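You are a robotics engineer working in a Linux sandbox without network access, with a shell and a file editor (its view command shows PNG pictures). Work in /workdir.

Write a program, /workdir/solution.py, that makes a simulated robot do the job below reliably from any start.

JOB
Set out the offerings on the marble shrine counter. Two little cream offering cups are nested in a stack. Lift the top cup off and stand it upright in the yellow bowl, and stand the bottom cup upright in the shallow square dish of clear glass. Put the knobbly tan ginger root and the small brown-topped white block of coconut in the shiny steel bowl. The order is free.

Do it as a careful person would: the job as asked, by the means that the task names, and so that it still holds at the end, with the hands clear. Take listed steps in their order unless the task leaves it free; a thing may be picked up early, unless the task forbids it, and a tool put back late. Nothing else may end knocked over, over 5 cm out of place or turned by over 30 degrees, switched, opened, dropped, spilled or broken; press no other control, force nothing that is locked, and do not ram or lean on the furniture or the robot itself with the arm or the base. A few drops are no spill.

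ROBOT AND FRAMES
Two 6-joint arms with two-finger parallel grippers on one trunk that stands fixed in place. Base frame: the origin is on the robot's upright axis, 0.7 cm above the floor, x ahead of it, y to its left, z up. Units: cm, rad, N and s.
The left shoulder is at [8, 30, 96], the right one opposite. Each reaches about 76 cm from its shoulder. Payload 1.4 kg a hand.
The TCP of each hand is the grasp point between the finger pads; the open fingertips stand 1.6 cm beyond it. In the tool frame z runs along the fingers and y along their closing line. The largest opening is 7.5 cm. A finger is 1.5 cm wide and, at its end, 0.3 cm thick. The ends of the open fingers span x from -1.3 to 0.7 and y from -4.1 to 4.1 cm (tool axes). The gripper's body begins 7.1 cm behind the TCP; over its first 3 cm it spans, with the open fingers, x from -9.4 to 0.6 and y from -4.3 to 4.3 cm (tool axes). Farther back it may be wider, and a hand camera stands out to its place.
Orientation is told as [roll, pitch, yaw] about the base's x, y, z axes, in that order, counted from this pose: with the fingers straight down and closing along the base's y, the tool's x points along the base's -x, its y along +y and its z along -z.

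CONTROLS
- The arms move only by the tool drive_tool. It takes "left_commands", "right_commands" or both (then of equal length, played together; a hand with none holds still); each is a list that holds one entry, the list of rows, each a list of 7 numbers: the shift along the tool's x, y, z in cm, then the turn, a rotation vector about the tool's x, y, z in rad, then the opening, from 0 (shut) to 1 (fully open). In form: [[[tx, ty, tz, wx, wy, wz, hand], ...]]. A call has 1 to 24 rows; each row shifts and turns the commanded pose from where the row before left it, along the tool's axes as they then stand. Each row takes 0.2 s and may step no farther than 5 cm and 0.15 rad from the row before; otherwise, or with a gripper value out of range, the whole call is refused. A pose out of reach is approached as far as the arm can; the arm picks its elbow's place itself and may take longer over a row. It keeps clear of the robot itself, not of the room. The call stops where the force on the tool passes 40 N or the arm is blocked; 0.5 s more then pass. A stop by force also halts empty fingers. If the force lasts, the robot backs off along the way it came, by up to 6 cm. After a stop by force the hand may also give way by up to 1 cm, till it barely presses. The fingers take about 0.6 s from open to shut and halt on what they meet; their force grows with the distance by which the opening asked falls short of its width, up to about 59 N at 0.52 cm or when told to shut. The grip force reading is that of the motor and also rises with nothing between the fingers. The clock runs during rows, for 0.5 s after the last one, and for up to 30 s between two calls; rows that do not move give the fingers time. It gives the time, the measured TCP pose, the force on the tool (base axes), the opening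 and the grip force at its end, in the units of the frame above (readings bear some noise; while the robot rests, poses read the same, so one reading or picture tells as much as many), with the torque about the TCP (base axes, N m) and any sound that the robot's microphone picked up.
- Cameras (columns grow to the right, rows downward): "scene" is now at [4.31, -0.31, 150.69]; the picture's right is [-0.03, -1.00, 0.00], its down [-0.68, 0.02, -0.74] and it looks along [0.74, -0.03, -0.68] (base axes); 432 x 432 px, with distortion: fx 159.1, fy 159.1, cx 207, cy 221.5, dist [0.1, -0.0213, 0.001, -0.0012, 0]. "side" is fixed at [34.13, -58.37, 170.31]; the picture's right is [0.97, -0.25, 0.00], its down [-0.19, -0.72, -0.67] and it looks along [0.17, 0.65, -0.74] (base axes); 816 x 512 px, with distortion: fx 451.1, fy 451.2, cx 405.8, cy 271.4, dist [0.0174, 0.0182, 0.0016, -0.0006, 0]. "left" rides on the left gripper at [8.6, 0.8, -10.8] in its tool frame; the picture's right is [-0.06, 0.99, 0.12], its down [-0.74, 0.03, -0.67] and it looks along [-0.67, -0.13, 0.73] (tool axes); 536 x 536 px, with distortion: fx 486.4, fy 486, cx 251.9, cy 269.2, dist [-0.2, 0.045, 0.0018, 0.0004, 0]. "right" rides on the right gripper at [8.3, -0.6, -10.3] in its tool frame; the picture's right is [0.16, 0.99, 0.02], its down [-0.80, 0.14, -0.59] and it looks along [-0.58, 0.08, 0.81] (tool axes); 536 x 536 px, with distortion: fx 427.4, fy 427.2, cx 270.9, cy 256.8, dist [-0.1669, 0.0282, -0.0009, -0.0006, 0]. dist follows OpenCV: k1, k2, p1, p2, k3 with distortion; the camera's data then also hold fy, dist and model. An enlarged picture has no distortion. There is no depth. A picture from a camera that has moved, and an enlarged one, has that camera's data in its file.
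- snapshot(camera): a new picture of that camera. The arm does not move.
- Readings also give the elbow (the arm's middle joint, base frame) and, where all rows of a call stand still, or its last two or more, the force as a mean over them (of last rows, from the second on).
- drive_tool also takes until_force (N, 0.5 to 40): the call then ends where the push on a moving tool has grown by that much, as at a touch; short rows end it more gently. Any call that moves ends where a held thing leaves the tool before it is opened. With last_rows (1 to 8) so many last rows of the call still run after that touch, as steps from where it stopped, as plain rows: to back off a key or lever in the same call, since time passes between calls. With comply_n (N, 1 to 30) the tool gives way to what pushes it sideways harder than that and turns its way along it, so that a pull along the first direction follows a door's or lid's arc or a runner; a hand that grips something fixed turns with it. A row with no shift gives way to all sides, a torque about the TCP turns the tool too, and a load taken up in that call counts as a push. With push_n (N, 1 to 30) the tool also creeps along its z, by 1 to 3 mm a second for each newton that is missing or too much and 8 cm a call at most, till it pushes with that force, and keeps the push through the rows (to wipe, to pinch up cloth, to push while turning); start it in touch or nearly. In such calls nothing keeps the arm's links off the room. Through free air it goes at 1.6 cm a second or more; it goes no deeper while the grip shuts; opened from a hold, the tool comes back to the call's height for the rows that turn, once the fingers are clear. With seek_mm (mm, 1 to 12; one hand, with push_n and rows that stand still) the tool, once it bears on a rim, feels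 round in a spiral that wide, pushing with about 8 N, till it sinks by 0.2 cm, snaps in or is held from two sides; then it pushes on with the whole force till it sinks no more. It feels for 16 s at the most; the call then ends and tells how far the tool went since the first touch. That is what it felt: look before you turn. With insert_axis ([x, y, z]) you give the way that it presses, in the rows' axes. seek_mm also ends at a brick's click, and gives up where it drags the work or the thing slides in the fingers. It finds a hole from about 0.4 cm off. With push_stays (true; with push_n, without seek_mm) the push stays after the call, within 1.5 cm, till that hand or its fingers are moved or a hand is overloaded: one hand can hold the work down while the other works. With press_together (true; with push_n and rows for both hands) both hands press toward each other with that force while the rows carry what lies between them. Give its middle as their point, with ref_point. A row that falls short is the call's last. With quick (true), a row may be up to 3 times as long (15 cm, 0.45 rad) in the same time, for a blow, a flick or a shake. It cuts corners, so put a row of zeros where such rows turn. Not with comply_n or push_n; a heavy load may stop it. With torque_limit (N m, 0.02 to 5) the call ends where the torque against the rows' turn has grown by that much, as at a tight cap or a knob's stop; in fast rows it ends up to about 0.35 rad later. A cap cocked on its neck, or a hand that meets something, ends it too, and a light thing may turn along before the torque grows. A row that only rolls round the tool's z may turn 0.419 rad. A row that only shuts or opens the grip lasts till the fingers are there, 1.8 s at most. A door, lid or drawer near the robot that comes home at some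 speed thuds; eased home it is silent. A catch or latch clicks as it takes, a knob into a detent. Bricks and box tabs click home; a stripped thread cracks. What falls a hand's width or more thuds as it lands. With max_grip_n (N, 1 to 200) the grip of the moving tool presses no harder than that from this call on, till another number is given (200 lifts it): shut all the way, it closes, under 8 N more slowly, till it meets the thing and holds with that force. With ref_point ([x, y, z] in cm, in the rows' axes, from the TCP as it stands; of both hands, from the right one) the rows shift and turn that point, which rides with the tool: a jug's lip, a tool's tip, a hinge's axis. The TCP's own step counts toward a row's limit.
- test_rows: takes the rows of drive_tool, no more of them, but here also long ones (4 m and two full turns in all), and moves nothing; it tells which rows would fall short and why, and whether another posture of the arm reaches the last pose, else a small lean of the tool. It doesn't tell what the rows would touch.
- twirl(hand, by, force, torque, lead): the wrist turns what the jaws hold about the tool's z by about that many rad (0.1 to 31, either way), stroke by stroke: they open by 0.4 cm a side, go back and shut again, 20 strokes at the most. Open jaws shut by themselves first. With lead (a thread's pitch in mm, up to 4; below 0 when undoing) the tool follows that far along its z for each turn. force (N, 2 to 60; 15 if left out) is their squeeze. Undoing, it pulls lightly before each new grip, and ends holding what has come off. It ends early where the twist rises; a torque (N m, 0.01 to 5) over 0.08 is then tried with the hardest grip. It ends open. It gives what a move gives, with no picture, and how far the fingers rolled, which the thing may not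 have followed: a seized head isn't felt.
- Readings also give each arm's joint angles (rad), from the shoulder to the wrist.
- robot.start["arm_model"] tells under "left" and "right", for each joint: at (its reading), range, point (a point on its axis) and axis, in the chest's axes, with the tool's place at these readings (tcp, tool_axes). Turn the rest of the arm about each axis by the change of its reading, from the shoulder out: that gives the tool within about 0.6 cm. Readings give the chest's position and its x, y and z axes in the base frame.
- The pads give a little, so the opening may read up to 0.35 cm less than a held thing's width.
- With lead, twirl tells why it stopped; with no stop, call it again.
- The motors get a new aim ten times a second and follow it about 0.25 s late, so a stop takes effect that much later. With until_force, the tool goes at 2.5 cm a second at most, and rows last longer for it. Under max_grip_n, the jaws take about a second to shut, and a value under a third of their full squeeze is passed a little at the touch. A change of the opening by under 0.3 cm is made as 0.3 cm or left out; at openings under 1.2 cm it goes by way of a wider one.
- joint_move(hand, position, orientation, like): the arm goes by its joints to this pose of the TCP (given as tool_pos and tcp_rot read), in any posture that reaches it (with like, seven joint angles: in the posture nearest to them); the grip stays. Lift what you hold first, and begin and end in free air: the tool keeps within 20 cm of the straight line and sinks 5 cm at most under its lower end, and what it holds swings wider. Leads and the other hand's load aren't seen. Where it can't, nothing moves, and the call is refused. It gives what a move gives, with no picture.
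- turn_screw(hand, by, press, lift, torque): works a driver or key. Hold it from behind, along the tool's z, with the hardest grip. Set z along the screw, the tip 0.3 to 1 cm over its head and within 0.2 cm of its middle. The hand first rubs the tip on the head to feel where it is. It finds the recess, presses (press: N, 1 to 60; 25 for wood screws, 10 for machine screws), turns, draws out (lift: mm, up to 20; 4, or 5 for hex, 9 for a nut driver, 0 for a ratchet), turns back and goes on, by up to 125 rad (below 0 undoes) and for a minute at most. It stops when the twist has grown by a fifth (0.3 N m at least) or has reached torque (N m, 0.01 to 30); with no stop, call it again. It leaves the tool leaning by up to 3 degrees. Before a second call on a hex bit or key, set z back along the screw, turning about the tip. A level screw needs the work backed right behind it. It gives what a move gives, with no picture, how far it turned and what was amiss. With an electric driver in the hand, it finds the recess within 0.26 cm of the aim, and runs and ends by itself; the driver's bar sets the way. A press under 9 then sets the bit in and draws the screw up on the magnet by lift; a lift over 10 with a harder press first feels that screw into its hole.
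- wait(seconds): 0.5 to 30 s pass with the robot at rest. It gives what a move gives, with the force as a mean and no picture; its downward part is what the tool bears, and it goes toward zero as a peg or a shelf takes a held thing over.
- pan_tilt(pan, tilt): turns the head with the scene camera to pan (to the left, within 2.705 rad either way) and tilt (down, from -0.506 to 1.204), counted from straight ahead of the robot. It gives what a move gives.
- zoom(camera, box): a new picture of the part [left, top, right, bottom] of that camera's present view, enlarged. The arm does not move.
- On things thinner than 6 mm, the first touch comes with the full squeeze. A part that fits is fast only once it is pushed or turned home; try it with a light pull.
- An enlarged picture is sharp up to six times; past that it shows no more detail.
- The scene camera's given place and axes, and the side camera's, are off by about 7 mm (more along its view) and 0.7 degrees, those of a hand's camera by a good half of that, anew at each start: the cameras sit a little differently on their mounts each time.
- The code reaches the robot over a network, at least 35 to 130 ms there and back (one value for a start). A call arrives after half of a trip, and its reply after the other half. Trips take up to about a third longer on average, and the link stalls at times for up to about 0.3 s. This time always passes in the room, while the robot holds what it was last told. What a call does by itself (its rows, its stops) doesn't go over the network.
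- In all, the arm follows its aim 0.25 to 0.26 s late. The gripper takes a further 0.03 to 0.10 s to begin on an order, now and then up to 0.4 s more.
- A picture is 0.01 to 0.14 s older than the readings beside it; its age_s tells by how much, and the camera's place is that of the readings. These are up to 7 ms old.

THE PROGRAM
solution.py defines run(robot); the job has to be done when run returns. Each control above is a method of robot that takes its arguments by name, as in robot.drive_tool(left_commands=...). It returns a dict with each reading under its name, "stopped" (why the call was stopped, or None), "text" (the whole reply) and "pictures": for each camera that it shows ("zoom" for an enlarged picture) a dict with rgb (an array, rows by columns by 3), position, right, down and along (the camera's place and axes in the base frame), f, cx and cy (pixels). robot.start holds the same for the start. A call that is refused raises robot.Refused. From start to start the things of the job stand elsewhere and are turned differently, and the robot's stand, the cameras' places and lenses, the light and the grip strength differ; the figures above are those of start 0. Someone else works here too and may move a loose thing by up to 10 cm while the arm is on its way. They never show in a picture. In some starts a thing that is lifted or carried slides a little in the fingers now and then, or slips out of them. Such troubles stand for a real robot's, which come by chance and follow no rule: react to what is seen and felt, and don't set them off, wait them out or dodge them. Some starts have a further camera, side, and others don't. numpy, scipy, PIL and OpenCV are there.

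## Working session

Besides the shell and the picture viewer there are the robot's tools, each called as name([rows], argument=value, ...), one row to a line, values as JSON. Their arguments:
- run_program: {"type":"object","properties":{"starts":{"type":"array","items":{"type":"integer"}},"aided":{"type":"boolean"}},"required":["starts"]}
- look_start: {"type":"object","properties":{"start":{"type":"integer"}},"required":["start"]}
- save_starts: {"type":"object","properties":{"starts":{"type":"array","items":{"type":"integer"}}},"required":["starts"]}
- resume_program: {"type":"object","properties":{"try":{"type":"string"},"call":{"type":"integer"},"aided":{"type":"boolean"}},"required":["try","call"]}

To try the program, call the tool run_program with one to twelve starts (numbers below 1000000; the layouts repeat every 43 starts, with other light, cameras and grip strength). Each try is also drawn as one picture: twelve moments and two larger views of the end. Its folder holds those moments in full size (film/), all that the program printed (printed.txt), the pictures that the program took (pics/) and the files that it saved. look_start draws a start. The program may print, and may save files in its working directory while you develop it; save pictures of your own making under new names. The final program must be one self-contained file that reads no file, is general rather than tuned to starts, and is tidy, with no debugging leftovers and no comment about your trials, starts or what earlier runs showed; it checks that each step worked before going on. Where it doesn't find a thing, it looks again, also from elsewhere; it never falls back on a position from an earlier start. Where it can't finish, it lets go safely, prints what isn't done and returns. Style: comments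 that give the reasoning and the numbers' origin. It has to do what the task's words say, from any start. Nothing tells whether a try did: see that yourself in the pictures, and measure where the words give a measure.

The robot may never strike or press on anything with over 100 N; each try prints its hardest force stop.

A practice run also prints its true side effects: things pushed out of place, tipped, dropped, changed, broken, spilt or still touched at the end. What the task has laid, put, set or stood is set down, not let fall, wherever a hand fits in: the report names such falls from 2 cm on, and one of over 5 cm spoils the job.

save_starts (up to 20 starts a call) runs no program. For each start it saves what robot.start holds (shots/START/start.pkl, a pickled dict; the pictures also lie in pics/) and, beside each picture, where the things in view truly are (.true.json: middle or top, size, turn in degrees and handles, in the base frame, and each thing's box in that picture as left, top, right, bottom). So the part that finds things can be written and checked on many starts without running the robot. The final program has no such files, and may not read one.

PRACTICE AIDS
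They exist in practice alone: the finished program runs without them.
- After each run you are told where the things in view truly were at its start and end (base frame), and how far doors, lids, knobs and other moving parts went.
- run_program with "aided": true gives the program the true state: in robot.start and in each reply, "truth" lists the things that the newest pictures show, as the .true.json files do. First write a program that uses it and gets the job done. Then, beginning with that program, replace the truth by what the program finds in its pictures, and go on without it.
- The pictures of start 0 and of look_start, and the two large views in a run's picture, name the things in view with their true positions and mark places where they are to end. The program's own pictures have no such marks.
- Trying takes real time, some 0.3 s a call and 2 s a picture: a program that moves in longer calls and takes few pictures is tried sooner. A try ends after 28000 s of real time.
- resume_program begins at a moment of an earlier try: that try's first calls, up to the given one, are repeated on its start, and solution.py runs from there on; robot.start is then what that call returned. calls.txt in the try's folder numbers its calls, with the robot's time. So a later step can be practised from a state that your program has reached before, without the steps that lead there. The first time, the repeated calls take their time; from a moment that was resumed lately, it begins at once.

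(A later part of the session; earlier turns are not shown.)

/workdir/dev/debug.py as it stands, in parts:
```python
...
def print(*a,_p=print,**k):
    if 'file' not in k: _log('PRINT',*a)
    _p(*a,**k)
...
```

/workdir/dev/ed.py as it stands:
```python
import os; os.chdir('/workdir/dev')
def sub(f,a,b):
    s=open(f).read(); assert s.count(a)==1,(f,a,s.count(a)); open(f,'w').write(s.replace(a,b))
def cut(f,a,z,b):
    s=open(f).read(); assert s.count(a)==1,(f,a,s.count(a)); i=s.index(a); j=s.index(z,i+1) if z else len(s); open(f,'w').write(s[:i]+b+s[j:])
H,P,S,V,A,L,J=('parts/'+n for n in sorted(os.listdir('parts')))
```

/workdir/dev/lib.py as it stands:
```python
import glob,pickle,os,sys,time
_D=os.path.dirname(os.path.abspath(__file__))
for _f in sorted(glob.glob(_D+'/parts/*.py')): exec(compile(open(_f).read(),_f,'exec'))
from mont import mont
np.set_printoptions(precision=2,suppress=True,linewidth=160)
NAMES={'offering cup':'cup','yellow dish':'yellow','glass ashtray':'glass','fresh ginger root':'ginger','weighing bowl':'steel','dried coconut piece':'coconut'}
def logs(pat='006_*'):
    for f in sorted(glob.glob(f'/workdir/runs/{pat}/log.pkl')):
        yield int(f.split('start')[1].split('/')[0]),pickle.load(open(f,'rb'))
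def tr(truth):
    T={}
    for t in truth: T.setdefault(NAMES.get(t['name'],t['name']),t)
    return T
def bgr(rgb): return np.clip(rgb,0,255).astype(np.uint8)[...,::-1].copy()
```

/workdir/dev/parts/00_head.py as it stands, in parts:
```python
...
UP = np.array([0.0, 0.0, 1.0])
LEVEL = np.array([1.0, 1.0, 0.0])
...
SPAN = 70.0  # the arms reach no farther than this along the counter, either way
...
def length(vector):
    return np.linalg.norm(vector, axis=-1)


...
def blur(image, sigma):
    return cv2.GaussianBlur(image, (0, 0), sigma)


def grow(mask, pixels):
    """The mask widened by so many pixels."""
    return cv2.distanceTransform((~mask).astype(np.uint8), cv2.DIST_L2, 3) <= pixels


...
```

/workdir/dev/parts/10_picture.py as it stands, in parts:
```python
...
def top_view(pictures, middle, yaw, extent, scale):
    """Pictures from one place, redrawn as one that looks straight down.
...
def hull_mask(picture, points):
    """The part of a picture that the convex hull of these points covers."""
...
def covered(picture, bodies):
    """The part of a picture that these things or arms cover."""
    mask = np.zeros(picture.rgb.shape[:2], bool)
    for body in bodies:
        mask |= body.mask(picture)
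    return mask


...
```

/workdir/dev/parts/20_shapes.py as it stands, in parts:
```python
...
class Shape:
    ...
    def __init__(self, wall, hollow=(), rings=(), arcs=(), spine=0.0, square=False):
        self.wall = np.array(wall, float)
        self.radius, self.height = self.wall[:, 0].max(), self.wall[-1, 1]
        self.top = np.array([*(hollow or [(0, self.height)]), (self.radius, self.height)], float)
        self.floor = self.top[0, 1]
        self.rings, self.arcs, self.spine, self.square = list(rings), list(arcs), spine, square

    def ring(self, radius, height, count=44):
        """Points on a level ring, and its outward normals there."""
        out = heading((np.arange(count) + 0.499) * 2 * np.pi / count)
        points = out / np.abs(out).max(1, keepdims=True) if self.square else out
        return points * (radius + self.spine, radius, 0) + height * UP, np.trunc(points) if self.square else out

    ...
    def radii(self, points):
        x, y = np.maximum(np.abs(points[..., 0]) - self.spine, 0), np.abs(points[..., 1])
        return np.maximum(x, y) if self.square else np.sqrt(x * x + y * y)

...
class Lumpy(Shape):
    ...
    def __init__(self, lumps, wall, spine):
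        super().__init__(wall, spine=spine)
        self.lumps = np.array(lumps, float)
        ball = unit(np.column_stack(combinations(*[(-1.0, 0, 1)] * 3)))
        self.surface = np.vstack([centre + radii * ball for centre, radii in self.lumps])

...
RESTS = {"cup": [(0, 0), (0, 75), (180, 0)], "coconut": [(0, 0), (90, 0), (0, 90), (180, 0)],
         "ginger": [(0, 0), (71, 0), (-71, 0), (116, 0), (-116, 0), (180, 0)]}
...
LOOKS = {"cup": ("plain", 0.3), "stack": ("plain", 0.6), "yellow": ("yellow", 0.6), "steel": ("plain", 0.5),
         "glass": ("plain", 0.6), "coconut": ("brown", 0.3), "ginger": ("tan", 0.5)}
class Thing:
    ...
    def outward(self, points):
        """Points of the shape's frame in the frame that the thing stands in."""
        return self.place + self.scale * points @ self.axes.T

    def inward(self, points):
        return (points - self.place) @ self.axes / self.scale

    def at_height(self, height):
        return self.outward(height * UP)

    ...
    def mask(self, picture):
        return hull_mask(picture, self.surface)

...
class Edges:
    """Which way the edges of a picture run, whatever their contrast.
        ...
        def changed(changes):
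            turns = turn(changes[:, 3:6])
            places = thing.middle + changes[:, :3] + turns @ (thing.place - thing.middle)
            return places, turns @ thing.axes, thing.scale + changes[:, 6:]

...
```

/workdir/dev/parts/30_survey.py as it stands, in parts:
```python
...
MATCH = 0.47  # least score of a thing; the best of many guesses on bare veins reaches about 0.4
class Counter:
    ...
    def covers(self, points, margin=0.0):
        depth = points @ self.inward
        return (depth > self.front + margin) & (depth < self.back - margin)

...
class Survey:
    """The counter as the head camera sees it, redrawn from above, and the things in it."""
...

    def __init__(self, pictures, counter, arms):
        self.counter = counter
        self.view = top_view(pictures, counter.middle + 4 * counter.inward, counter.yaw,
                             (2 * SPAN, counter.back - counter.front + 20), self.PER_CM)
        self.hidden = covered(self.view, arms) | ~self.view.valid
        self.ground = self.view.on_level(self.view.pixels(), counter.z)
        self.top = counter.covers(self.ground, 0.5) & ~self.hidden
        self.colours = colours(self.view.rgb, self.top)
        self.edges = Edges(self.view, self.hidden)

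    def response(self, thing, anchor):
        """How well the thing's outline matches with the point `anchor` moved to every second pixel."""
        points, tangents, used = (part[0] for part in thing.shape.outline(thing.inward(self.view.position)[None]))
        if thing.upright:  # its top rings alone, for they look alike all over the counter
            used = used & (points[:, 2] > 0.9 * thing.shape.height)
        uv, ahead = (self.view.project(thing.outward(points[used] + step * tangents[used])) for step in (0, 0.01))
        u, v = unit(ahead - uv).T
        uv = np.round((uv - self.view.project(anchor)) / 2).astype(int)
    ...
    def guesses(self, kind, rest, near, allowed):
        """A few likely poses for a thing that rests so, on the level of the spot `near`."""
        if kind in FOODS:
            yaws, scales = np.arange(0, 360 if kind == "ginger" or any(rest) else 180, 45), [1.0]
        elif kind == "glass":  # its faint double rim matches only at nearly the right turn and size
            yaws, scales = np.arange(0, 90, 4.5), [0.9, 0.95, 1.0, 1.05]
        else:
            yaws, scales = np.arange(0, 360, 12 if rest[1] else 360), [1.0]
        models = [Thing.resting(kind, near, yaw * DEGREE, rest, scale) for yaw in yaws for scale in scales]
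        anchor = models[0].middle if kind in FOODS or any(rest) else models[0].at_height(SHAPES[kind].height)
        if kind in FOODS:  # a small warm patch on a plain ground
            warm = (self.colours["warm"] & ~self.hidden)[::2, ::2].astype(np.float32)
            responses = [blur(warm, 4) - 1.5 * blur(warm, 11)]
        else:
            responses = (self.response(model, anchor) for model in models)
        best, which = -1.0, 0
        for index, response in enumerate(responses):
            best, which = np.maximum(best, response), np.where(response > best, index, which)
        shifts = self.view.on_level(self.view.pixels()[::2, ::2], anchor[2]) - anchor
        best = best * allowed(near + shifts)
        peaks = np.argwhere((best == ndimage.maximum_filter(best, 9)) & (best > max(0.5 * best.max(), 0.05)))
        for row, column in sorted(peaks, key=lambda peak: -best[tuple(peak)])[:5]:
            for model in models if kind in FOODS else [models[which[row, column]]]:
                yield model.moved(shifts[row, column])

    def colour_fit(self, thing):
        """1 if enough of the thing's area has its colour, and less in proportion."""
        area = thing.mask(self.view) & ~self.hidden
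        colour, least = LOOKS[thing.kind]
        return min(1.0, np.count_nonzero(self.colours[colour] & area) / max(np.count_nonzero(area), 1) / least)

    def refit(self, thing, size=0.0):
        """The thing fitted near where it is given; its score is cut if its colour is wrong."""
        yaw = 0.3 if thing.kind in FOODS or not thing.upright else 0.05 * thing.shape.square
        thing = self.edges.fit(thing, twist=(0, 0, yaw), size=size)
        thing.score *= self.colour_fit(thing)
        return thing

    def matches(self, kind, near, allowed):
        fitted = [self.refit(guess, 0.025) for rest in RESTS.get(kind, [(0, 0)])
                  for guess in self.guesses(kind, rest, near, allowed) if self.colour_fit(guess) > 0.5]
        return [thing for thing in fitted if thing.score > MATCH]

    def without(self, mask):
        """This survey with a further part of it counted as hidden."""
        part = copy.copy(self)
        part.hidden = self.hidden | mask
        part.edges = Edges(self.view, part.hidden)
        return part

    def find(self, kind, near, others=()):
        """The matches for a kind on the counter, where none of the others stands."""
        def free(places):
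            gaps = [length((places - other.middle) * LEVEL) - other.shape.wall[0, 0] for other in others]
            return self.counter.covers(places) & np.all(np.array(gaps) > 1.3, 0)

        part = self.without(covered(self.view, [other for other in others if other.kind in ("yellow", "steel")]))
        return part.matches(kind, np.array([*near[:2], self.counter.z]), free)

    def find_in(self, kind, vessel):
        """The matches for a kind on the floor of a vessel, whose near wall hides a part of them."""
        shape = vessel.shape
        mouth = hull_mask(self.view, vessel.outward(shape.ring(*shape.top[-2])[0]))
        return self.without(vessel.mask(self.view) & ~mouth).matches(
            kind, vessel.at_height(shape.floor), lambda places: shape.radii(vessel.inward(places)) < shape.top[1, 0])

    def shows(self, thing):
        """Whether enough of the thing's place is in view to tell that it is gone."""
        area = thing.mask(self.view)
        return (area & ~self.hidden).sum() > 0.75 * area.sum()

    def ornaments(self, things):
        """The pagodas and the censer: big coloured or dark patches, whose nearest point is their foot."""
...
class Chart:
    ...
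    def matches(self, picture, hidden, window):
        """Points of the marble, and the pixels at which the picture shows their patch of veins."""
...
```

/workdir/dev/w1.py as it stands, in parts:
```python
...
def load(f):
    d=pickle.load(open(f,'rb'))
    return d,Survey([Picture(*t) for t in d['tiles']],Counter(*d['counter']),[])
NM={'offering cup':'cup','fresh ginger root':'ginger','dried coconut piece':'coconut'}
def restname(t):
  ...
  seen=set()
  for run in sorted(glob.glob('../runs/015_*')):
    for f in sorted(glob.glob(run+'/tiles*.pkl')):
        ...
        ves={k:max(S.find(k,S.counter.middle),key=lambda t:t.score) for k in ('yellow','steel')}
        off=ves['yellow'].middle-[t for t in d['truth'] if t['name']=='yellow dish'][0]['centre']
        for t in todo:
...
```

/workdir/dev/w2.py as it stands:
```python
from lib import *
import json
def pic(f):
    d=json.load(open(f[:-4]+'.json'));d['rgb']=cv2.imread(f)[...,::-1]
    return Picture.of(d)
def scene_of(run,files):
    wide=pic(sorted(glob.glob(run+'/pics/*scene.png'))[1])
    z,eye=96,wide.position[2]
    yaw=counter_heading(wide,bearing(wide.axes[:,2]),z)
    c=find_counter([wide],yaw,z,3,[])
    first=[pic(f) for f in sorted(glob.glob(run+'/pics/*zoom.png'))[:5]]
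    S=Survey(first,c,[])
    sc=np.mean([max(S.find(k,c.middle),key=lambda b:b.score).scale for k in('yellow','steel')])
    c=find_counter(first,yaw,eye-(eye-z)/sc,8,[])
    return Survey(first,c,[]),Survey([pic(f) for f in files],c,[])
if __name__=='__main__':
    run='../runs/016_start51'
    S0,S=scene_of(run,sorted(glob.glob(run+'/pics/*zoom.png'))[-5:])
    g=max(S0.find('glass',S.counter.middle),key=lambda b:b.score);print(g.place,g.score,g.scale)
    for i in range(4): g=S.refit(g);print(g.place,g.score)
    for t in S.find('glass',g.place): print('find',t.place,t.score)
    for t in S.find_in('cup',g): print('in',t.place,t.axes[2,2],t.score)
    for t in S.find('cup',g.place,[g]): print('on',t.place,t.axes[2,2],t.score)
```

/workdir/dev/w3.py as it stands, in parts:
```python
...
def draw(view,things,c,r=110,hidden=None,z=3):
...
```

View /workdir/dev/m.png

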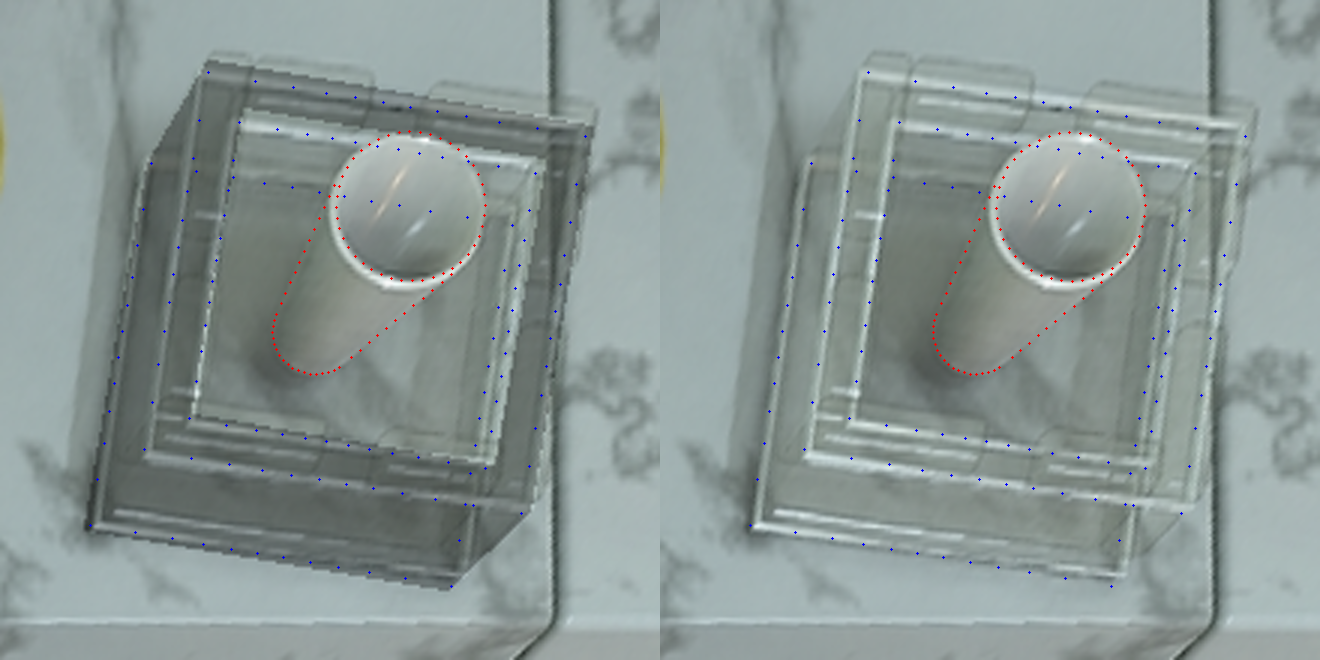

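```bash
cd /workdir/dev && ls ../runs | tr '\n' ' '; python3 - <<'EOF'
from ed import *
sub(V,'''        fitted = [self.refit(guess, 0.025) for rest in RESTS.get(kind, [(0, 0)])
                  for guess in self.guesses(kind, rest, near, allowed) if self.colour_fit(guess) > 0.5]
        return [thing for thing in fitted if thing.score > MATCH]
''','''        return [self.refit(guess, 0.025) for rest in RESTS.get(kind, [(0, 0)])
                for guess in self.guesses(kind, rest, near, allowed) if self.colour_fit(guess) > 0.5]
''')
EOF
cat > w4.py <<'EOF'
from w3 import *
from w1 import load,NM
ims=[]
for run in ('015_start4','015_start6'):
    for f in sorted(glob.glob(f'../runs/{run}/tiles*.pkl')):
        d=pickle.load(open(f,'rb'))
        if len(d['tiles'])<3 or not d['things']: continue
        todo=[t for t in d['truth'] if t['name']=='offering cup' and t.get('tilt',0)>40]
        last=f,todo
    f,todo=last
    d,S=load(f)
    ves={k:max(S.find(k,S.counter.middle),key=lambda t:t.score) for k in ('yellow','steel')}
    off=ves['yellow'].middle-[t for t in d['truth'] if t['name']=='yellow dish'][0]['centre']
    for t in todo:
        c=t['centre']+off
        a=S.find('cup',c,list(ves.values()));b=S.find('cup',c)
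        pick=[max([x for x in l if length((x.middle-c)*LEVEL)<3],key=lambda x:x.score,default=None) for l in (a,b)]
        print(run,t,[x and x.score for x in pick],length((c-ves['yellow'].place)*LEVEL))
        ims.append(draw(S.view,[x for x in pick if x],c,z=2))
cv2.imwrite('m.png',np.hstack([cv2.resize(i,(440,440)) for i in ims]))
EOF
python3 w4.py
```

```text
003_start0 004_start0 005_start4 005_start5 005_start6 006_start43 006_start44 006_start45 006_start46 006_start47 006_start48 006_start49 006_start50 006_start51 006_start52 006_start54 006_start58 007_start47 007_start48 008_start47 008_start49 008_start52 009_start43 009_start44 009_start47 009_start50 010_start1 010_start11 010_start14 010_start15 010_start16 010_start2 010_start20 010_start22 010_start23 010_start3 010_start30 010_start31 011_start3 011_start30 012_start3 013_start11 013_start44 013_start46 013_start57 013_start58 013_start59 013_start8 013_start86 014_start132 014_start14 014_start3 014_start30 014_start46 014_start89 015_start10 015_start12 015_start13 015_start4 015_start5 015_start6 015_start7 015_start9 016_start45 016_start48 016_start50 016_start51 015_start4 {'name': 'offering cup', 'centre': [59.1, -25.4, 96.3], 'size': [4.8, 4.6, 3.6], 'yaw': -92.0, 'tilt': 75, 'foot_top_z': [92.8, 99.9]} [0.4649262210723277, 0.617030017633605] 6.537583651472461
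015_start4 {'name': 'offering cup', 'centre': [60.0, -32.6, 96.8], 'size': [4.8, 4.6, 3.6], 'yaw': -147.0, 'tilt': 74, 'foot_top_z': [93.1, 100.4]} [None, 0.5016660036642816] 0.7280109889280554
015_start6 {'name': 'offering cup', 'centre': [59.5, -2.4, 96.2], 'size': [4.8, 4.6, 3.6], 'yaw': 165.0, 'tilt': 74, 'foot_top_z': [92.7, 99.8]} [0.5603461379837656, 0.6011958869031835] 16.30245380303223
```

View /workdir/dev/m.png

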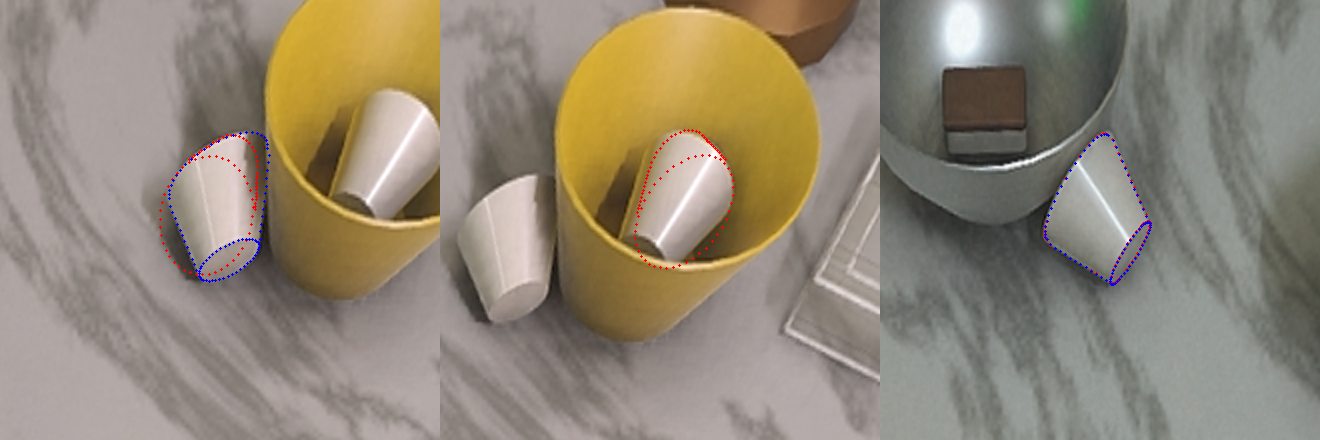

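```bash
cd /workdir/dev && python3 - <<'EOF'
from ed import *
cut(V,'    def find(self, kind, near, others=()):','    def shows(self','''    def find(self, kind, near, others=()):
        """The matches for a kind on the counter, where none of the others stands."""
        def free(places):
            gaps = [length((places - other.middle) * LEVEL) - other.shape.wall[0, 0] for other in others]
            return self.counter.covers(places) & np.all(np.array(gaps) > 1.3, 0)

        found = self.matches(kind, np.array([*near[:2], self.counter.z]), free)
        if kind in RESTS and not any(thing.score > MATCH + 0.1 for thing in found):  # half behind a bowl?
            bowls = covered(self.view, [other for other in others if other.kind in ("yellow", "steel")])
            found += self.without(bowls).matches(kind, np.array([*near[:2], self.counter.z]), free)
        return found

    def find_in(self, kind, vessel):
        """The matches for a kind on the floor of a vessel, whose near wall hides a part of them."""
        shape = vessel.shape
        rim = vessel.outward(shape.ring(*shape.top[-2])[0])
        near_wall = vessel.mask(self.view) & ~hull_mask(self.view, np.vstack([rim, rim + 5 * UP]))
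        return self.without(near_wall).matches(
            kind, vessel.at_height(shape.floor), lambda places: shape.radii(vessel.inward(places)) < shape.top[1, 0])

''')
EOF
cat > w5.py <<'EOF'
from w2 import *
import sys
seen=set()
for run in sorted(glob.glob('../runs/0[01][0369]_*')+glob.glob('../runs/015_*'),reverse=True):
    s=int(run.split('start')[1])
    if s in seen or int(run[8:11])<9: continue
    seen.add(s)
    if len(seen)%2!=int(sys.argv[1]): continue
    S,_=scene_of(run,sorted(glob.glob(run+'/pics/*zoom.png'))[:1])
    known=[];out=[]
    for k in ('yellow','steel','glass','ginger','coconut','stack'):
        t0=time.process_time()
        f=sorted(S.find(k,S.counter.middle,known),key=lambda t:-t.score);b=f[0];known.append(b)
        far=[t.score for t in f if length(t.middle-b.middle)>3]
        up=[t.score for t in f if t.upright];ot=[t.score for t in f if not t.upright]
        out.append(f"{k[:3]} {max(up):.2f}"+(f"~{max(ot):.2f}" if ot else '')+f"/{max(far+[0]):.2f}")
    f=S.find('cup',S.counter.middle,known+S.ornaments(known))
    out.append('nocup %.2f'%max([t.score for t in f]+[0]))
    for k in ('cup','ginger','coconut'): out.append(k[:2]+' '+','.join('%.2f'%max([t.score for t in S.find_in(k,v)]+[0]) for v in known[:3]))
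    print(f'{s:3d} z{S.counter.z:.1f}',' '.join(out).replace('0.','.').replace('.00','-'),flush=True)
EOF
export OMP_NUM_THREADS=1; (python3 w5.py 0 > o0.txt & python3 w5.py 1 > o1.txt; wait); cat o0.txt o1.txt | sort -n
```

```text
  1 z95.5 yel .79/- ste .71/.34 gla .55/.33 gin .95~.80/.25 coc .69~.55/- sta .66/.27 nocup .52 cu .16,.43,.42 gi -,-,- co -,-,-
  2 z93.7 yel .78/- ste .72/- gla .55/.28 gin .93~.78/.60 coc .69~.52/.46 sta .57/.33 nocup .43 cu .27,.41,.33 gi -,-,- co -,-,-
  3 z95.2 yel .81/- ste .74/.26 gla .58/.27 gin .92~.79/.16 coc .71~.57/.41 sta .60/.34 nocup .48 cu .37,.43,.34 gi -,-,- co -,-,-
  4 z93.9 yel .78/- ste .71/.23 gla .52/.25 gin .99~.82/.34 coc .66~.51/- sta .62/.29 nocup .47 cu .37,.47,.31 gi -,-,- co -,-,-
  5 z94.9 yel .76/- ste .68/.32 gla .54/.20 gin 1-~.76/.20 coc .69~.57/.22 sta .59/.32 nocup .43 cu .25,.42,.40 gi -,-,- co -,-,-
  6 z94.2 yel .77/- ste .67/.28 gla .56/.27 gin .95~.72/.40 coc .71~.57/.52 sta .59/.31 nocup .43 cu .31,.42,.38 gi -,-,- co -,-,-
  7 z98.3 yel .80/- ste .68/.29 gla .57/.31 gin .99~.72/.13 coc .69~.75/.69 sta .66/.29 nocup .40 cu .38,.40,.35 gi -,-,- co -,-,-
  8 z95.6 yel .79/- ste .68/.32 gla .58/.21 gin 1-~.80/.35 coc .71~.51/.14 sta .65/.30 nocup .54 cu .27,.43,.37 gi -,-,- co -,-,-
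  9 z96.4 yel .80/- ste .65/.29 gla .55/- gin .88~.73/.31 coc .72~.58/.32 sta .59/.30 nocup .43 cu .22,.39,.36 gi -,-,- co -,-,-
 10 z95.2 yel .79/- ste .70/.35 gla .60/- gin .93~.81/.21 coc .72~.49/.40 sta .68/.30 nocup .38 cu .36,.43,.36 gi -,-,- co -,-,-
 11 z95.7 yel .82/- ste .70/.25 gla .53/.30 gin 1-~.76/.23 coc .68~.45/- sta .66/.29 nocup .50 cu .42,.50,.40 gi -,-,- co -,-,-
 12 z96.1 yel .81/- ste .67/- gla .50/.23 gin 1-~.78/.22 coc .69~.51/- sta .62/.25 nocup .38 cu .23,.40,.46 gi -,-,- co -,-,-
 13 z96.4 yel .81/- ste .66/.28 gla .58/.25 gin .99~.86/.45 coc .69~.49/.49 sta .68/.31 nocup .40 cu .25,.41,.36 gi -,-,- co -,-,-
 14 z94.9 yel .78/- ste .63/.33 gla .55/.26 gin .98~.75/.24 coc .70~.61/- sta .63/.28 nocup .45 cu .28,.45,.34 gi -,-,- co -,-,-
 15 z95.8 yel .71/- ste .66/.26 gla .56/.32 gin .89~.79/.12 coc .68~.51/.42 sta .68/.29 nocup .40 cu .26,.40,.41 gi -,-,- co -,-,-
 16 z93.3 yel .78/- ste .70/.24 gla .56/.24 gin .99~.79/.21 coc .69~.44/- sta .66/.30 nocup .47 cu .26,.40,.34 gi -,-,- co -,-,-
 20 z95.6 yel .80/- ste .66/.23 gla .52/- gin .99~.73/.43 coc .70~.51/.16 sta .63/.17 nocup .50 cu .39,.40,.30 gi -,-,- co -,-,-
 22 z94.3 yel .80/- ste .68/- gla .58/.23 gin .92~.80/.32 coc .67~.51/.28 sta .69/.35 nocup .47 cu .27,.42,.39 gi -,-,- co -,-,-
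 23 z95.6 yel .80/- ste .64/.25 gla .53/.25 gin .95~.76/.25 coc .70~.54/- sta .61/.30 nocup .42 cu .25,.40,.34 gi -,-,- co -,-,-
 30 z94.4 yel .78/- ste .73/.37 gla .49/.29 gin .94~.81/.35 coc .72~.48/- sta .56/.33 nocup .49 cu .29,.40,.34 gi -,-,- co -,-,-
 31 z94.6 yel .78/.24 ste .69/.29 gla .57/.26 gin 1.01~.79/.20 coc .71~.66/.34 sta .62/.34 nocup .42 cu .32,.40,.45 gi -,-,- co -,-,-
 43 z94.3 yel .76/- ste .67/.27 gla .60/.27 gin .97~.80/.37 coc .73~.46/.23 sta .64/.32 nocup .46 cu .32,.42,.32 gi -,-,- co -,-,-
 44 z93.7 yel .81/- ste .68/.34 gla .58/.32 gin .93~.79/.30 coc .70~.53/- sta .68/.28 nocup .44 cu -,.45,.39 gi -,-,- co -,-,-
 45 z95.2 yel .81/- ste .74/- gla .58/.30 gin .92~.80/.31 coc .69~.49/- sta .66/.35 nocup .42 cu .28,.43,.27 gi -,-,- co -,-,-
 46 z96.4 yel .80/- ste .69/.24 gla .58/.22 gin .94~.79/.21 coc .71~.55/.37 sta .68/.30 nocup .43 cu .30,.38,.33 gi -,-,- co -,-,-
 47 z95.3 yel .78/- ste .70/.26 gla .50/.21 gin 1.01~.78/.41 coc .71~.59/- sta .60/.30 nocup .45 cu .40,.39,.34 gi -,-,- co -,-,-
 48 z94.1 yel .78/- ste .73/.28 gla .56/.23 gin 1-~.80/.23 coc .70~.54/.24 sta .57/.25 nocup .42 cu .30,.43,.38 gi -,-,- co -,-,-
 50 z96.8 yel .79/- ste .66/.29 gla .58/.29 gin 1-~.74/.27 coc .69~.66/.66 sta .63/.28 nocup .42 cu .30,.42,.31 gi -,-,- co -,-,-
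 51 z97.2 yel .80/- ste .67/.33 gla .54/.24 gin 1.01~.82/.20 coc .70~.51/.35 sta .61/.32 nocup .51 cu .36,.42,.40 gi -,-,- co -,-,-
 57 z94.5 yel .79/- ste .67/.30 gla .56/.38 gin .98~.75/.25 coc .70~.55/- sta .66/.26 nocup .45 cu .26,.47,.34 gi -,-,- co -,-,-
 58 z94.1 yel .70/- ste .67/.26 gla .57/.33 gin .92~.79/- coc .69~.54/.39 sta .68/.30 nocup .42 cu .25,.41,.42 gi -,-,- co -,-,-
 59 z96.5 yel .79/- ste .71/.25 gla .56/.27 gin 1.02~.80/.20 coc .70~.47/.35 sta .62/.30 nocup .46 cu .24,.39,.36 gi -,-,- co -,-,-
 86 z94.0 yel .78/- ste .67/.25 gla .64/.24 gin .98~.82/.34 coc .72~.43/- sta .64/.32 nocup .44 cu .25,.45,.33 gi -,-,- co -,-,-
```

```bash
cd /workdir/dev && cat > w6.py <<'EOF'
from w3 import *
ims=[]
for run,kk in (('015_start7','coconut'),('010_start31','coconut'),('015_start6','coconut'),('010_start2','ginger'),('013_start8','cup'),('010_start1','cup'),('010_start20','cup'),('013_start11','cup')):
    run='../runs/'+run
    S,_=scene_of(run,sorted(glob.glob(run+'/pics/*zoom.png'))[:1])
    known=[]
    for k in ('yellow','steel','glass','ginger','coconut','stack','cup'):
        f=sorted(S.find(k,S.counter.middle,known+(S.ornaments(known) if k=='cup' else [])),key=lambda t:-t.score-.2*t.upright*(k!='cup'));b=f[0];known.append(b)
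        if k==kk:
            x=b if k=='cup' else max([t for t in f if (length(t.middle-b.middle)>3 if '31' not in run else not t.upright)],key=lambda t:t.score)
            print(run,x.score,x.place,x.axes[2]);ims.append(cv2.resize(draw(S.view,[x],x.middle,r=80,z=2),(320,320)));break
cv2.imwrite('m.png',np.vstack([np.hstack(ims[:4]),np.hstack(ims[4:])]))
EOF
python3 w6.py
```

```text
../runs/015_start7 0.7483846054396239 [76.34 67.56 99.69] [0. 1. 0.]
../runs/010_start31 0.6555027719716989 [31.5  69.72 96.2 ] [ 0.  0. -1.]
../runs/015_start6 0.5184328725769104 [68.3  66.66 96.21] [-1.  0.  0.]
../runs/010_start2 0.6008376866387382 [110.38   7.85  95.16] [0.   0.95 0.33]
../runs/013_start8 0.5391394245685063 [ 86.   -10.27  97.  ] [-0.97  0.    0.26]
../runs/010_start1 0.518345238982681 [ 54.95 -12.56  96.89] [-0.97  0.    0.26]
../runs/010_start20 0.49752104626433924 [69.24  4.2  96.98] [-0.97  0.    0.26]
../runs/013_start11 0.504650551889048 [70.5   3.65 97.09] [-0.97  0.    0.26]
```

View /workdir/dev/m.png

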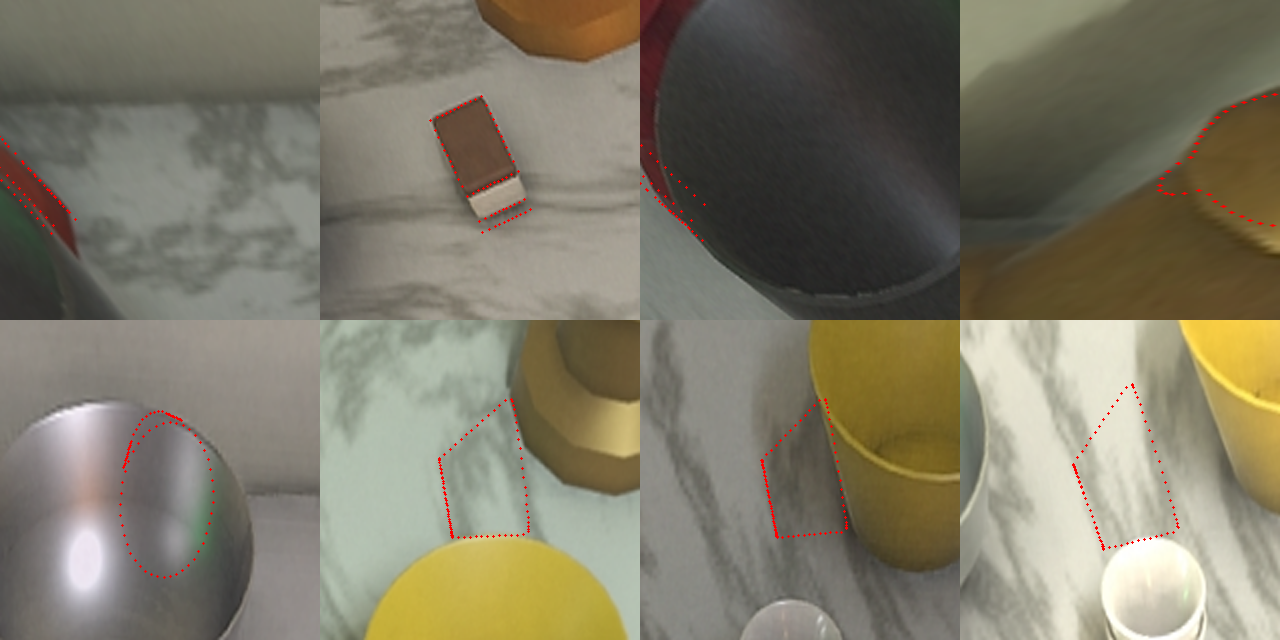

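```bash
cd /workdir/dev && python3 - <<'EOF'
from ed import *
sub(V,'''    def __init__(self, pictures, counter, arms):
        self.counter = counter
        self.view = top_view(''','''    def __init__(self, pictures, counter, arms, first=None):
        self.counter = counter
        self.view = top_view(''')
sub(V,'''        self.edges = Edges(self.view, self.hidden)

    def response''','''        self.edges = Edges(self.view, self.hidden)
        # A thing that has left its place is where the view differs from the first one.
        self.changed = ~self.hidden
        if first:
            change = np.log((self.view.rgb + 20) / (first.view.rgb + 20))
            change = (change - np.median(change[self.top], 0)) * ~self.hidden[..., None]
            self.changed = grow(length(blur(change, 3)) > 0.12, 1.5 * self.PER_CM)

    def response''')
sub(V,'''        best = best * allowed(near + shifts)
''','''        best = best * allowed(near + shifts) * (self.changed[::2, ::2] | (length(shifts) < 3))
''')
sub(V,'''            return self.counter.covers(places) & np.all(np.array(gaps) > 1.3, 0)
''','''            whole = np.abs(places @ self.counter.leftward) < SPAN - 5
            return self.counter.covers(places) & whole & np.all(np.array(gaps) > 1.3, 0)
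''')
sub(V,'''        colour, least = LOOKS[thing.kind]
''','''        colour, least = ("plain", 0.4) if thing.kind == "coconut" and not thing.upright else LOOKS[thing.kind]
''')
EOF
cat > w7.py <<'EOF'
from w3 import *
import sys
ims=[]
runs=sorted(glob.glob('../runs/009_*')+glob.glob('../runs/01[0356]_*'))
for run in runs[int(sys.argv[1])::2]:
    files=sorted(glob.glob(run+'/pics/*zoom.png'))[-5:]
    S0,_=scene_of(run,files[:1]);S=Survey([pic(f) for f in files],S0.counter,[],S0)
    ves=[max(Survey([pic(f) for f in files],S0.counter,[]).find(k,S.counter.middle),key=lambda t:t.score) for k in ('yellow','glass','steel')]
    out=[]
    for k,v in zip(('cup','cup','ginger','coconut'),ves+ves[2:]):
        f=S.find_in(k,v);out.append(f"{v.kind[:3]} {v.score:.2f} {k[:3]} {max([t.score for t in f if t.upright]+[0]):.2f}~{max([t.score for t in f if not t.upright]+[0]):.2f}")
    kn=ves+S.ornaments(ves)
    out.append('| counter '+' '.join(f"{k[:3]} {max([t.score for t in S.find(k,S.counter.middle+30*S.counter.inward,kn)]+[0]):.2f}" for k in('cup','ginger','coconut')))
    print(run[8:],f'{S.changed.mean():.2f}',' '.join(out).replace('0.','.').replace('.00','-'),flush=True)
    im=bgr(S.view.rgb);im[~S.changed]//=2;ims.append(cv2.resize(im,(700,275)))
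if sys.argv[1]=='0': cv2.imwrite('m.png',np.vstack([np.hstack(ims[i:i+2]) for i in (8,10,12,14)]))
EOF
export OMP_NUM_THREADS=1; (python3 w7.py 0 > o0.txt & python3 w7.py 1 > o1.txt; wait); cat o0.txt o1.txt | sort
```

```text
009_start43 0.12 yel .78 cup .83~.82 gla .57 cup .59~.44 ste .70 gin .81~.77 ste .70 coc .41~.40 | counter cup .43 gin .74 coc .39
009_start44 0.14 yel .79 cup .81~.52 gla .58 cup .69~.53 ste .68 gin .30~.57 ste .68 coc .46~.33 | counter cup .47 gin - coc .41
009_start47 0.08 yel .77 cup .89~.76 gla .42 cup .63~.46 ste .70 gin .63~.76 ste .70 coc .38~.40 | counter cup .43 gin .42 coc .43
009_start50 0.09 yel .79 cup .82~.87 gla .56 cup .62~.42 ste .67 gin .84~.62 ste .67 coc .23~.32 | counter cup .55 gin .24 coc .37
010_start1 0.15 yel .77 cup .81~.51 gla .55 cup .19~.34 ste .69 gin .86~.76 ste .69 coc .56~.47 | counter cup .69 gin .73 coc .24
010_start11 0.00 yel .82 cup -~.34 gla .54 cup .30~.40 ste .70 gin -~- ste .70 coc -~- | counter cup - gin - coc -
010_start14 0.10 yel .77 cup .84~.84 gla .51 cup .60~.37 ste .64 gin .48~.79 ste .64 coc .64~.43 | counter cup .53 gin .14 coc .33
010_start15 0.10 yel .80 cup .88~.71 gla .57 cup .20~.40 ste .67 gin .84~.74 ste .67 coc .20~.28 | counter cup .68 gin - coc .25
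010_start16 0.11 yel .77 cup .82~.85 gla .54 cup .69~.50 ste .69 gin .72~.90 ste .69 coc .52~.49 | counter cup .48 gin - coc -
010_start2 0.16 yel .76 cup .81~.80 gla .49 cup .47~.37 ste .68 gin .78~.68 ste .68 coc .38~.34 | counter cup .31 gin .14 coc .32
010_start20 0.07 yel .78 cup .84~.88 gla .46 cup .70~.50 ste .66 gin .30~.66 ste .66 coc .67~.55 | counter cup .40 gin - coc -
010_start22 0.12 yel .79 cup .84~.84 gla .47 cup .76~.56 ste .70 gin 1.05~.93 ste .70 coc -~.31 | counter cup .43 gin .85 coc .26
010_start23 0.07 yel .79 cup .69~.61 gla .48 cup .58~.41 ste .67 gin .82~.68 ste .67 coc .33~.33 | counter cup .38 gin .25 coc .37
010_start3 0.00 yel .81 cup -~.37 gla .58 cup .21~.34 ste .74 gin -~- ste .74 coc -~- | counter cup - gin - coc -
010_start30 0.09 yel .75 cup .81~.81 gla .48 cup .55~.42 ste .71 gin .43~.67 ste .71 coc .59~.54 | counter cup .43 gin - coc .49
010_start31 0.10 yel .75 cup .85~.85 gla .56 cup .59~.49 ste .68 gin .76~.80 ste .68 coc .52~.44 | counter cup .29 gin - coc .14
013_start11 0.07 yel .80 cup .74~.64 gla .52 cup .75~.55 ste .72 gin .93~.92 ste .72 coc -~.39 | counter cup .50 gin - coc .40
013_start44 0.14 yel .79 cup .81~.51 gla .57 cup .67~.49 ste .70 gin -~- ste .70 coc .60~.47 | counter cup .47 gin .07 coc .40
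013_start46 0.08 yel .80 cup -~.27 gla .48 cup .76~.55 ste .71 gin -~- ste .71 coc .53~.52 | counter cup .74 gin - coc -
013_start57 0.08 yel .78 cup .86~.76 gla .54 cup .72~.52 ste .66 gin .39~.72 ste .66 coc .33~.39 | counter cup .54 gin .24 coc .37
013_start58 0.11 yel .77 cup .85~.82 gla .50 cup .75~.56 ste .64 gin .91~.87 ste .64 coc -~.29 | counter cup .43 gin - coc .22
013_start59 0.08 yel .79 cup .82~.84 gla .55 cup .63~.46 ste .75 gin .71~.64 ste .75 coc .31~.37 | counter cup .49 gin - coc .18
013_start8 0.09 yel .77 cup .84~.82 gla .54 cup .61~.43 ste .68 gin .42~.70 ste .68 coc .41~.40 | counter cup .46 gin .36 coc .68
013_start86 0.09 yel .77 cup .82~.85 gla .60 cup .66~.46 ste .69 gin .60~.78 ste .69 coc -~.48 | counter cup .39 gin .28 coc .38
015_start10 0.13 yel .78 cup .42~.64 gla .60 cup .12~.37 ste .67 gin .88~.81 ste .67 coc .26~.48 | counter cup .44 gin .48 coc .42
015_start12 0.10 yel .79 cup .35~.64 gla .52 cup .18~.32 ste .72 gin -~- ste .72 coc -~- | counter cup .57 gin .79 coc .35
015_start13 0.10 yel .78 cup .62~.66 gla .58 cup .18~.29 ste .69 gin .94~.93 ste .69 coc .39~.49 | counter cup .57 gin .45 coc .55
015_start4 0.10 yel .76 cup .50~.83 gla .53 cup .18~.29 ste .71 gin .77~.57 ste .71 coc .34~.34 | counter cup .49 gin .57 coc .41
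015_start5 0.11 yel .73 cup .23~.45 gla .55 cup .12~.40 ste .69 gin -~- ste .69 coc -~- | counter cup .65 gin .80 coc .68
015_start6 0.10 yel .75 cup .81~.76 gla .56 cup .18~.34 ste .67 gin -~- ste .67 coc .73~.63 | counter cup .34 gin .76 coc .36
015_start7 0.09 yel .80 cup -~.32 gla .58 cup .20~.34 ste .69 gin -~- ste .69 coc .83~.64 | counter cup .62 gin .88 coc .35
015_start9 0.08 yel .78 cup .80~.71 gla .54 cup .14~.39 ste .66 gin -~- ste .66 coc .57~.41 | counter cup .64 gin .40 coc .22
016_start45 0.13 yel .78 cup .82~.80 gla .53 cup .69~.49 ste .70 gin .55~.63 ste .70 coc .29~.40 | counter cup .42 gin - coc .63
016_start48 0.13 yel .76 cup .82~.81 gla .48 cup .57~.45 ste .70 gin .84~.91 ste .70 coc .28~.36 | counter cup .39 gin - coc .20
016_start50 0.07 yel .78 cup .81~.87 gla .55 cup .64~.45 ste .67 gin .49~.57 ste .67 coc .71~.64 | counter cup .56 gin - coc -
016_start51 0.07 yel .78 cup .84~.80 gla .51 cup .48~.35 ste .67 gin -~- ste .67 coc .38~.36 | counter cup .31 gin - coc .24
```

View /workdir/dev/m.png

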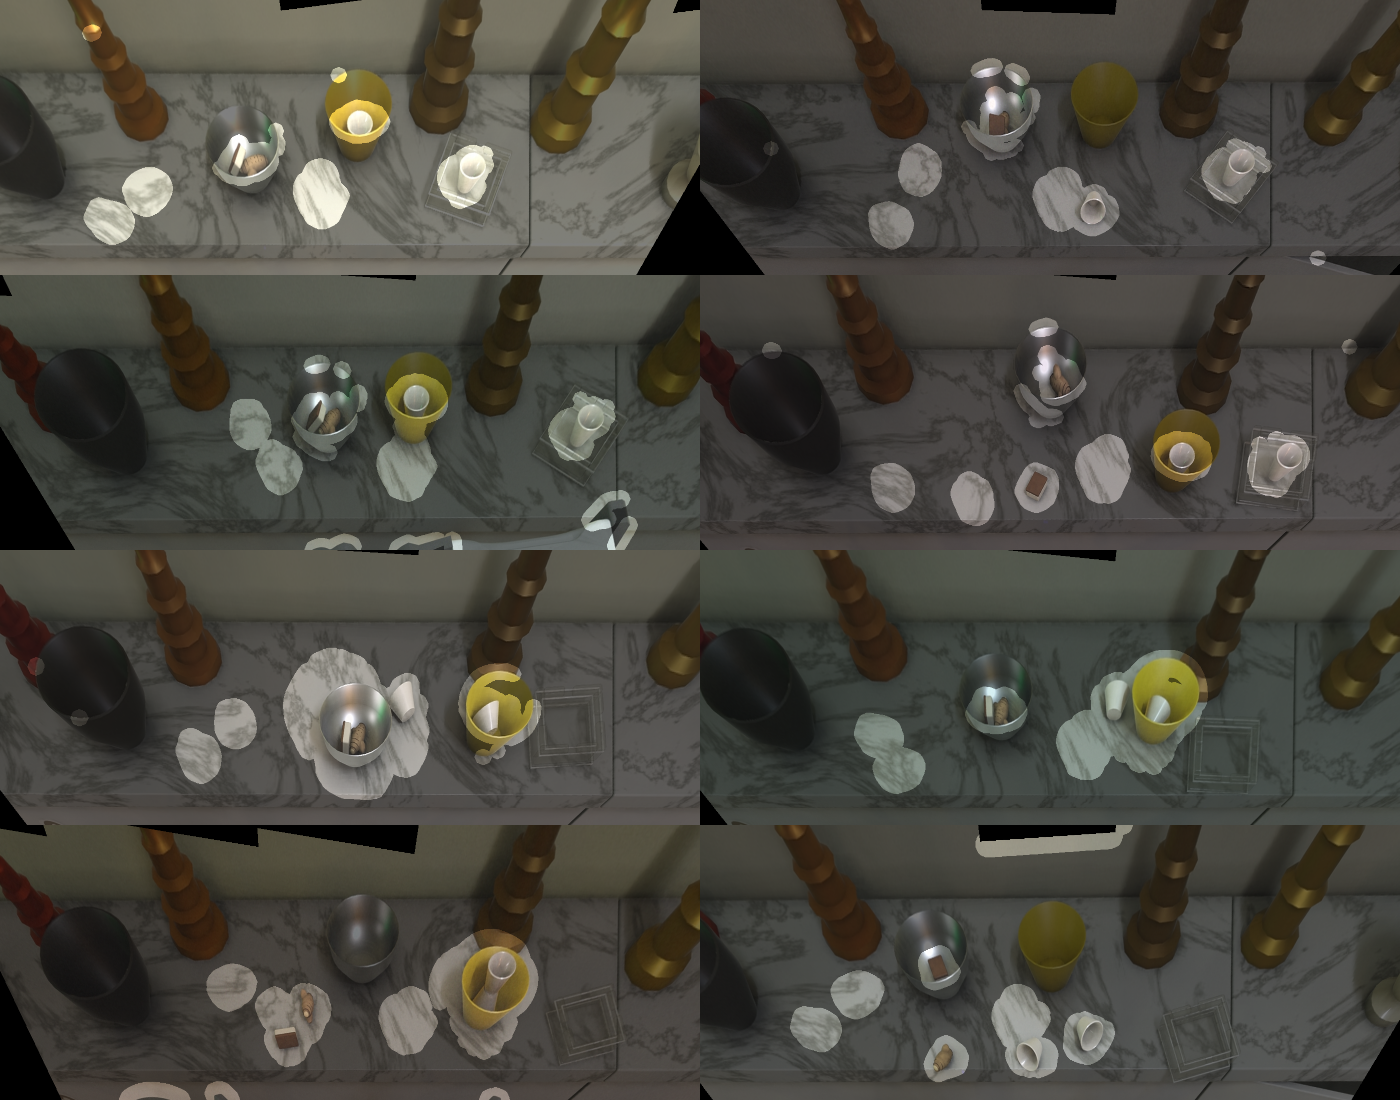

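save_starts(starts=[4300,4301,4302,4303,4304,4305,4306,4307,4308,4309,4310,4311,4312,4313,4314,4315,4316,4317,4318,4319])

```text
shots/4300: start.pkl, pics/000_scene.true.json, pics/000_right.true.json, pics/000_left.true.json, pics/000_side.true.json
shots/4301: start.pkl, pics/000_scene.true.json, pics/000_right.true.json, pics/000_left.true.json, pics/000_side.true.json
shots/4302: start.pkl, pics/000_scene.true.json, pics/000_right.true.json, pics/000_left.true.json, pics/000_side.true.json
shots/4303: start.pkl, pics/000_scene.true.json, pics/000_right.true.json, pics/000_left.true.json, pics/000_side.true.json
shots/4304: start.pkl, pics/000_scene.true.json, pics/000_right.true.json, pics/000_left.true.json, pics/000_side.true.json
shots/4305: start.pkl, pics/000_scene.true.json, pics/000_right.true.json, pics/000_left.true.json, pics/000_side.true.json
shots/4306: start.pkl, pics/000_scene.true.json, pics/000_right.true.json, pics/000_left.true.json, pics/000_side.true.json
shots/4307: start.pkl, pics/000_scene.true.json, pics/000_right.true.json, pics/000_left.true.json, pics/000_side.true.json
shots/4308: start.pkl, pics/000_scene.true.json, pics/000_right.true.json, pics/000_left.true.json, pics/000_side.true.json
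shots/4309: start.pkl, pics/000_scene.true.json, pics/000_right.true.json, pics/000_left.true.json, pics/000_side.true.json
shots/4310: start.pkl, pics/000_scene.true.json, pics/000_right.true.json, pics/000_left.true.json, pics/000_side.true.json
shots/4311: start.pkl, pics/000_scene.true.json, pics/000_right.true.json, pics/000_left.true.json, pics/000_side.true.json
shots/4312: start.pkl, pics/000_scene.true.json, pics/000_right.true.json, pics/000_left.true.json, pics/000_side.true.json
shots/4313: start.pkl, pics/000_scene.true.json, pics/000_right.true.json, pics/000_left.true.json, pics/000_side.true.json
shots/4314: start.pkl, pics/000_scene.true.json, pics/000_right.true.json, pics/000_left.true.json, pics/000_side.true.json
shots/4315: start.pkl, pics/000_scene.true.json, pics/000_right.true.json, pics/000_left.true.json, pics/000_side.true.json
shots/4316: start.pkl, pics/000_scene.true.json, pics/000_right.true.json, pics/000_left.true.json, pics/000_side.true.json
shots/4317: start.pkl, pics/000_scene.true.json, pics/000_right.true.json, pics/000_left.true.json, pics/000_side.true.json
shots/4318: start.pkl, pics/000_scene.true.json, pics/000_right.true.json, pics/000_left.true.json, pics/000_side.true.json
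shots/4319: start.pkl, pics/000_scene.true.json, pics/000_right.true.json, pics/000_left.true.json, pics/000_side.true.json
```

save_starts(starts=[4320,4321,4322,4323,4324,4325,4326,4327,4328,4329,4330,4331,8600,8601,8602,8603,8604,8605,8606,8607])

```text
shots/4320: start.pkl, pics/000_scene.true.json, pics/000_right.true.json, pics/000_left.true.json, pics/000_side.true.json
shots/4321: start.pkl, pics/000_scene.true.json, pics/000_right.true.json, pics/000_left.true.json, pics/000_side.true.json
shots/4322: start.pkl, pics/000_scene.true.json, pics/000_right.true.json, pics/000_left.true.json, pics/000_side.true.json
shots/4323: start.pkl, pics/000_scene.true.json, pics/000_right.true.json, pics/000_left.true.json, pics/000_side.true.json
shots/4324: start.pkl, pics/000_scene.true.json, pics/000_right.true.json, pics/000_left.true.json, pics/000_side.true.json
shots/4325: start.pkl, pics/000_scene.true.json, pics/000_right.true.json, pics/000_left.true.json, pics/000_side.true.json
shots/4326: start.pkl, pics/000_scene.true.json, pics/000_right.true.json, pics/000_left.true.json, pics/000_side.true.json
shots/4327: start.pkl, pics/000_scene.true.json, pics/000_right.true.json, pics/000_left.true.json, pics/000_side.true.json
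shots/4328: start.pkl, pics/000_scene.true.json, pics/000_right.true.json, pics/000_left.true.json, pics/000_side.true.json
shots/4329: start.pkl, pics/000_scene.true.json, pics/000_right.true.json, pics/000_left.true.json, pics/000_side.true.json
shots/4330: start.pkl, pics/000_scene.true.json, pics/000_right.true.json, pics/000_left.true.json, pics/000_side.true.json
shots/4331: start.pkl, pics/000_scene.true.json, pics/000_right.true.json, pics/000_left.true.json, pics/000_side.true.json
shots/8600: start.pkl, pics/000_scene.true.json, pics/000_right.true.json, pics/000_left.true.json, pics/000_side.true.json
shots/8601: start.pkl, pics/000_scene.true.json, pics/000_right.true.json, pics/000_left.true.json, pics/000_side.true.json
shots/8602: start.pkl, pics/000_scene.true.json, pics/000_right.true.json, pics/000_left.true.json, pics/000_side.true.json
shots/8603: start.pkl, pics/000_scene.true.json, pics/000_right.true.json, pics/000_left.true.json, pics/000_side.true.json
shots/8604: start.pkl, pics/000_scene.true.json, pics/000_right.true.json, pics/000_left.true.json, pics/000_side.true.json
shots/8605: start.pkl, pics/000_scene.true.json, pics/000_right.true.json, pics/000_left.true.json, pics/000_side.true.json
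shots/8606: start.pkl, pics/000_scene.true.json, pics/000_right.true.json, pics/000_left.true.json, pics/000_side.true.json
shots/8607: start.pkl, pics/000_scene.true.json, pics/000_right.true.json, pics/000_left.true.json, pics/000_side.true.json
```

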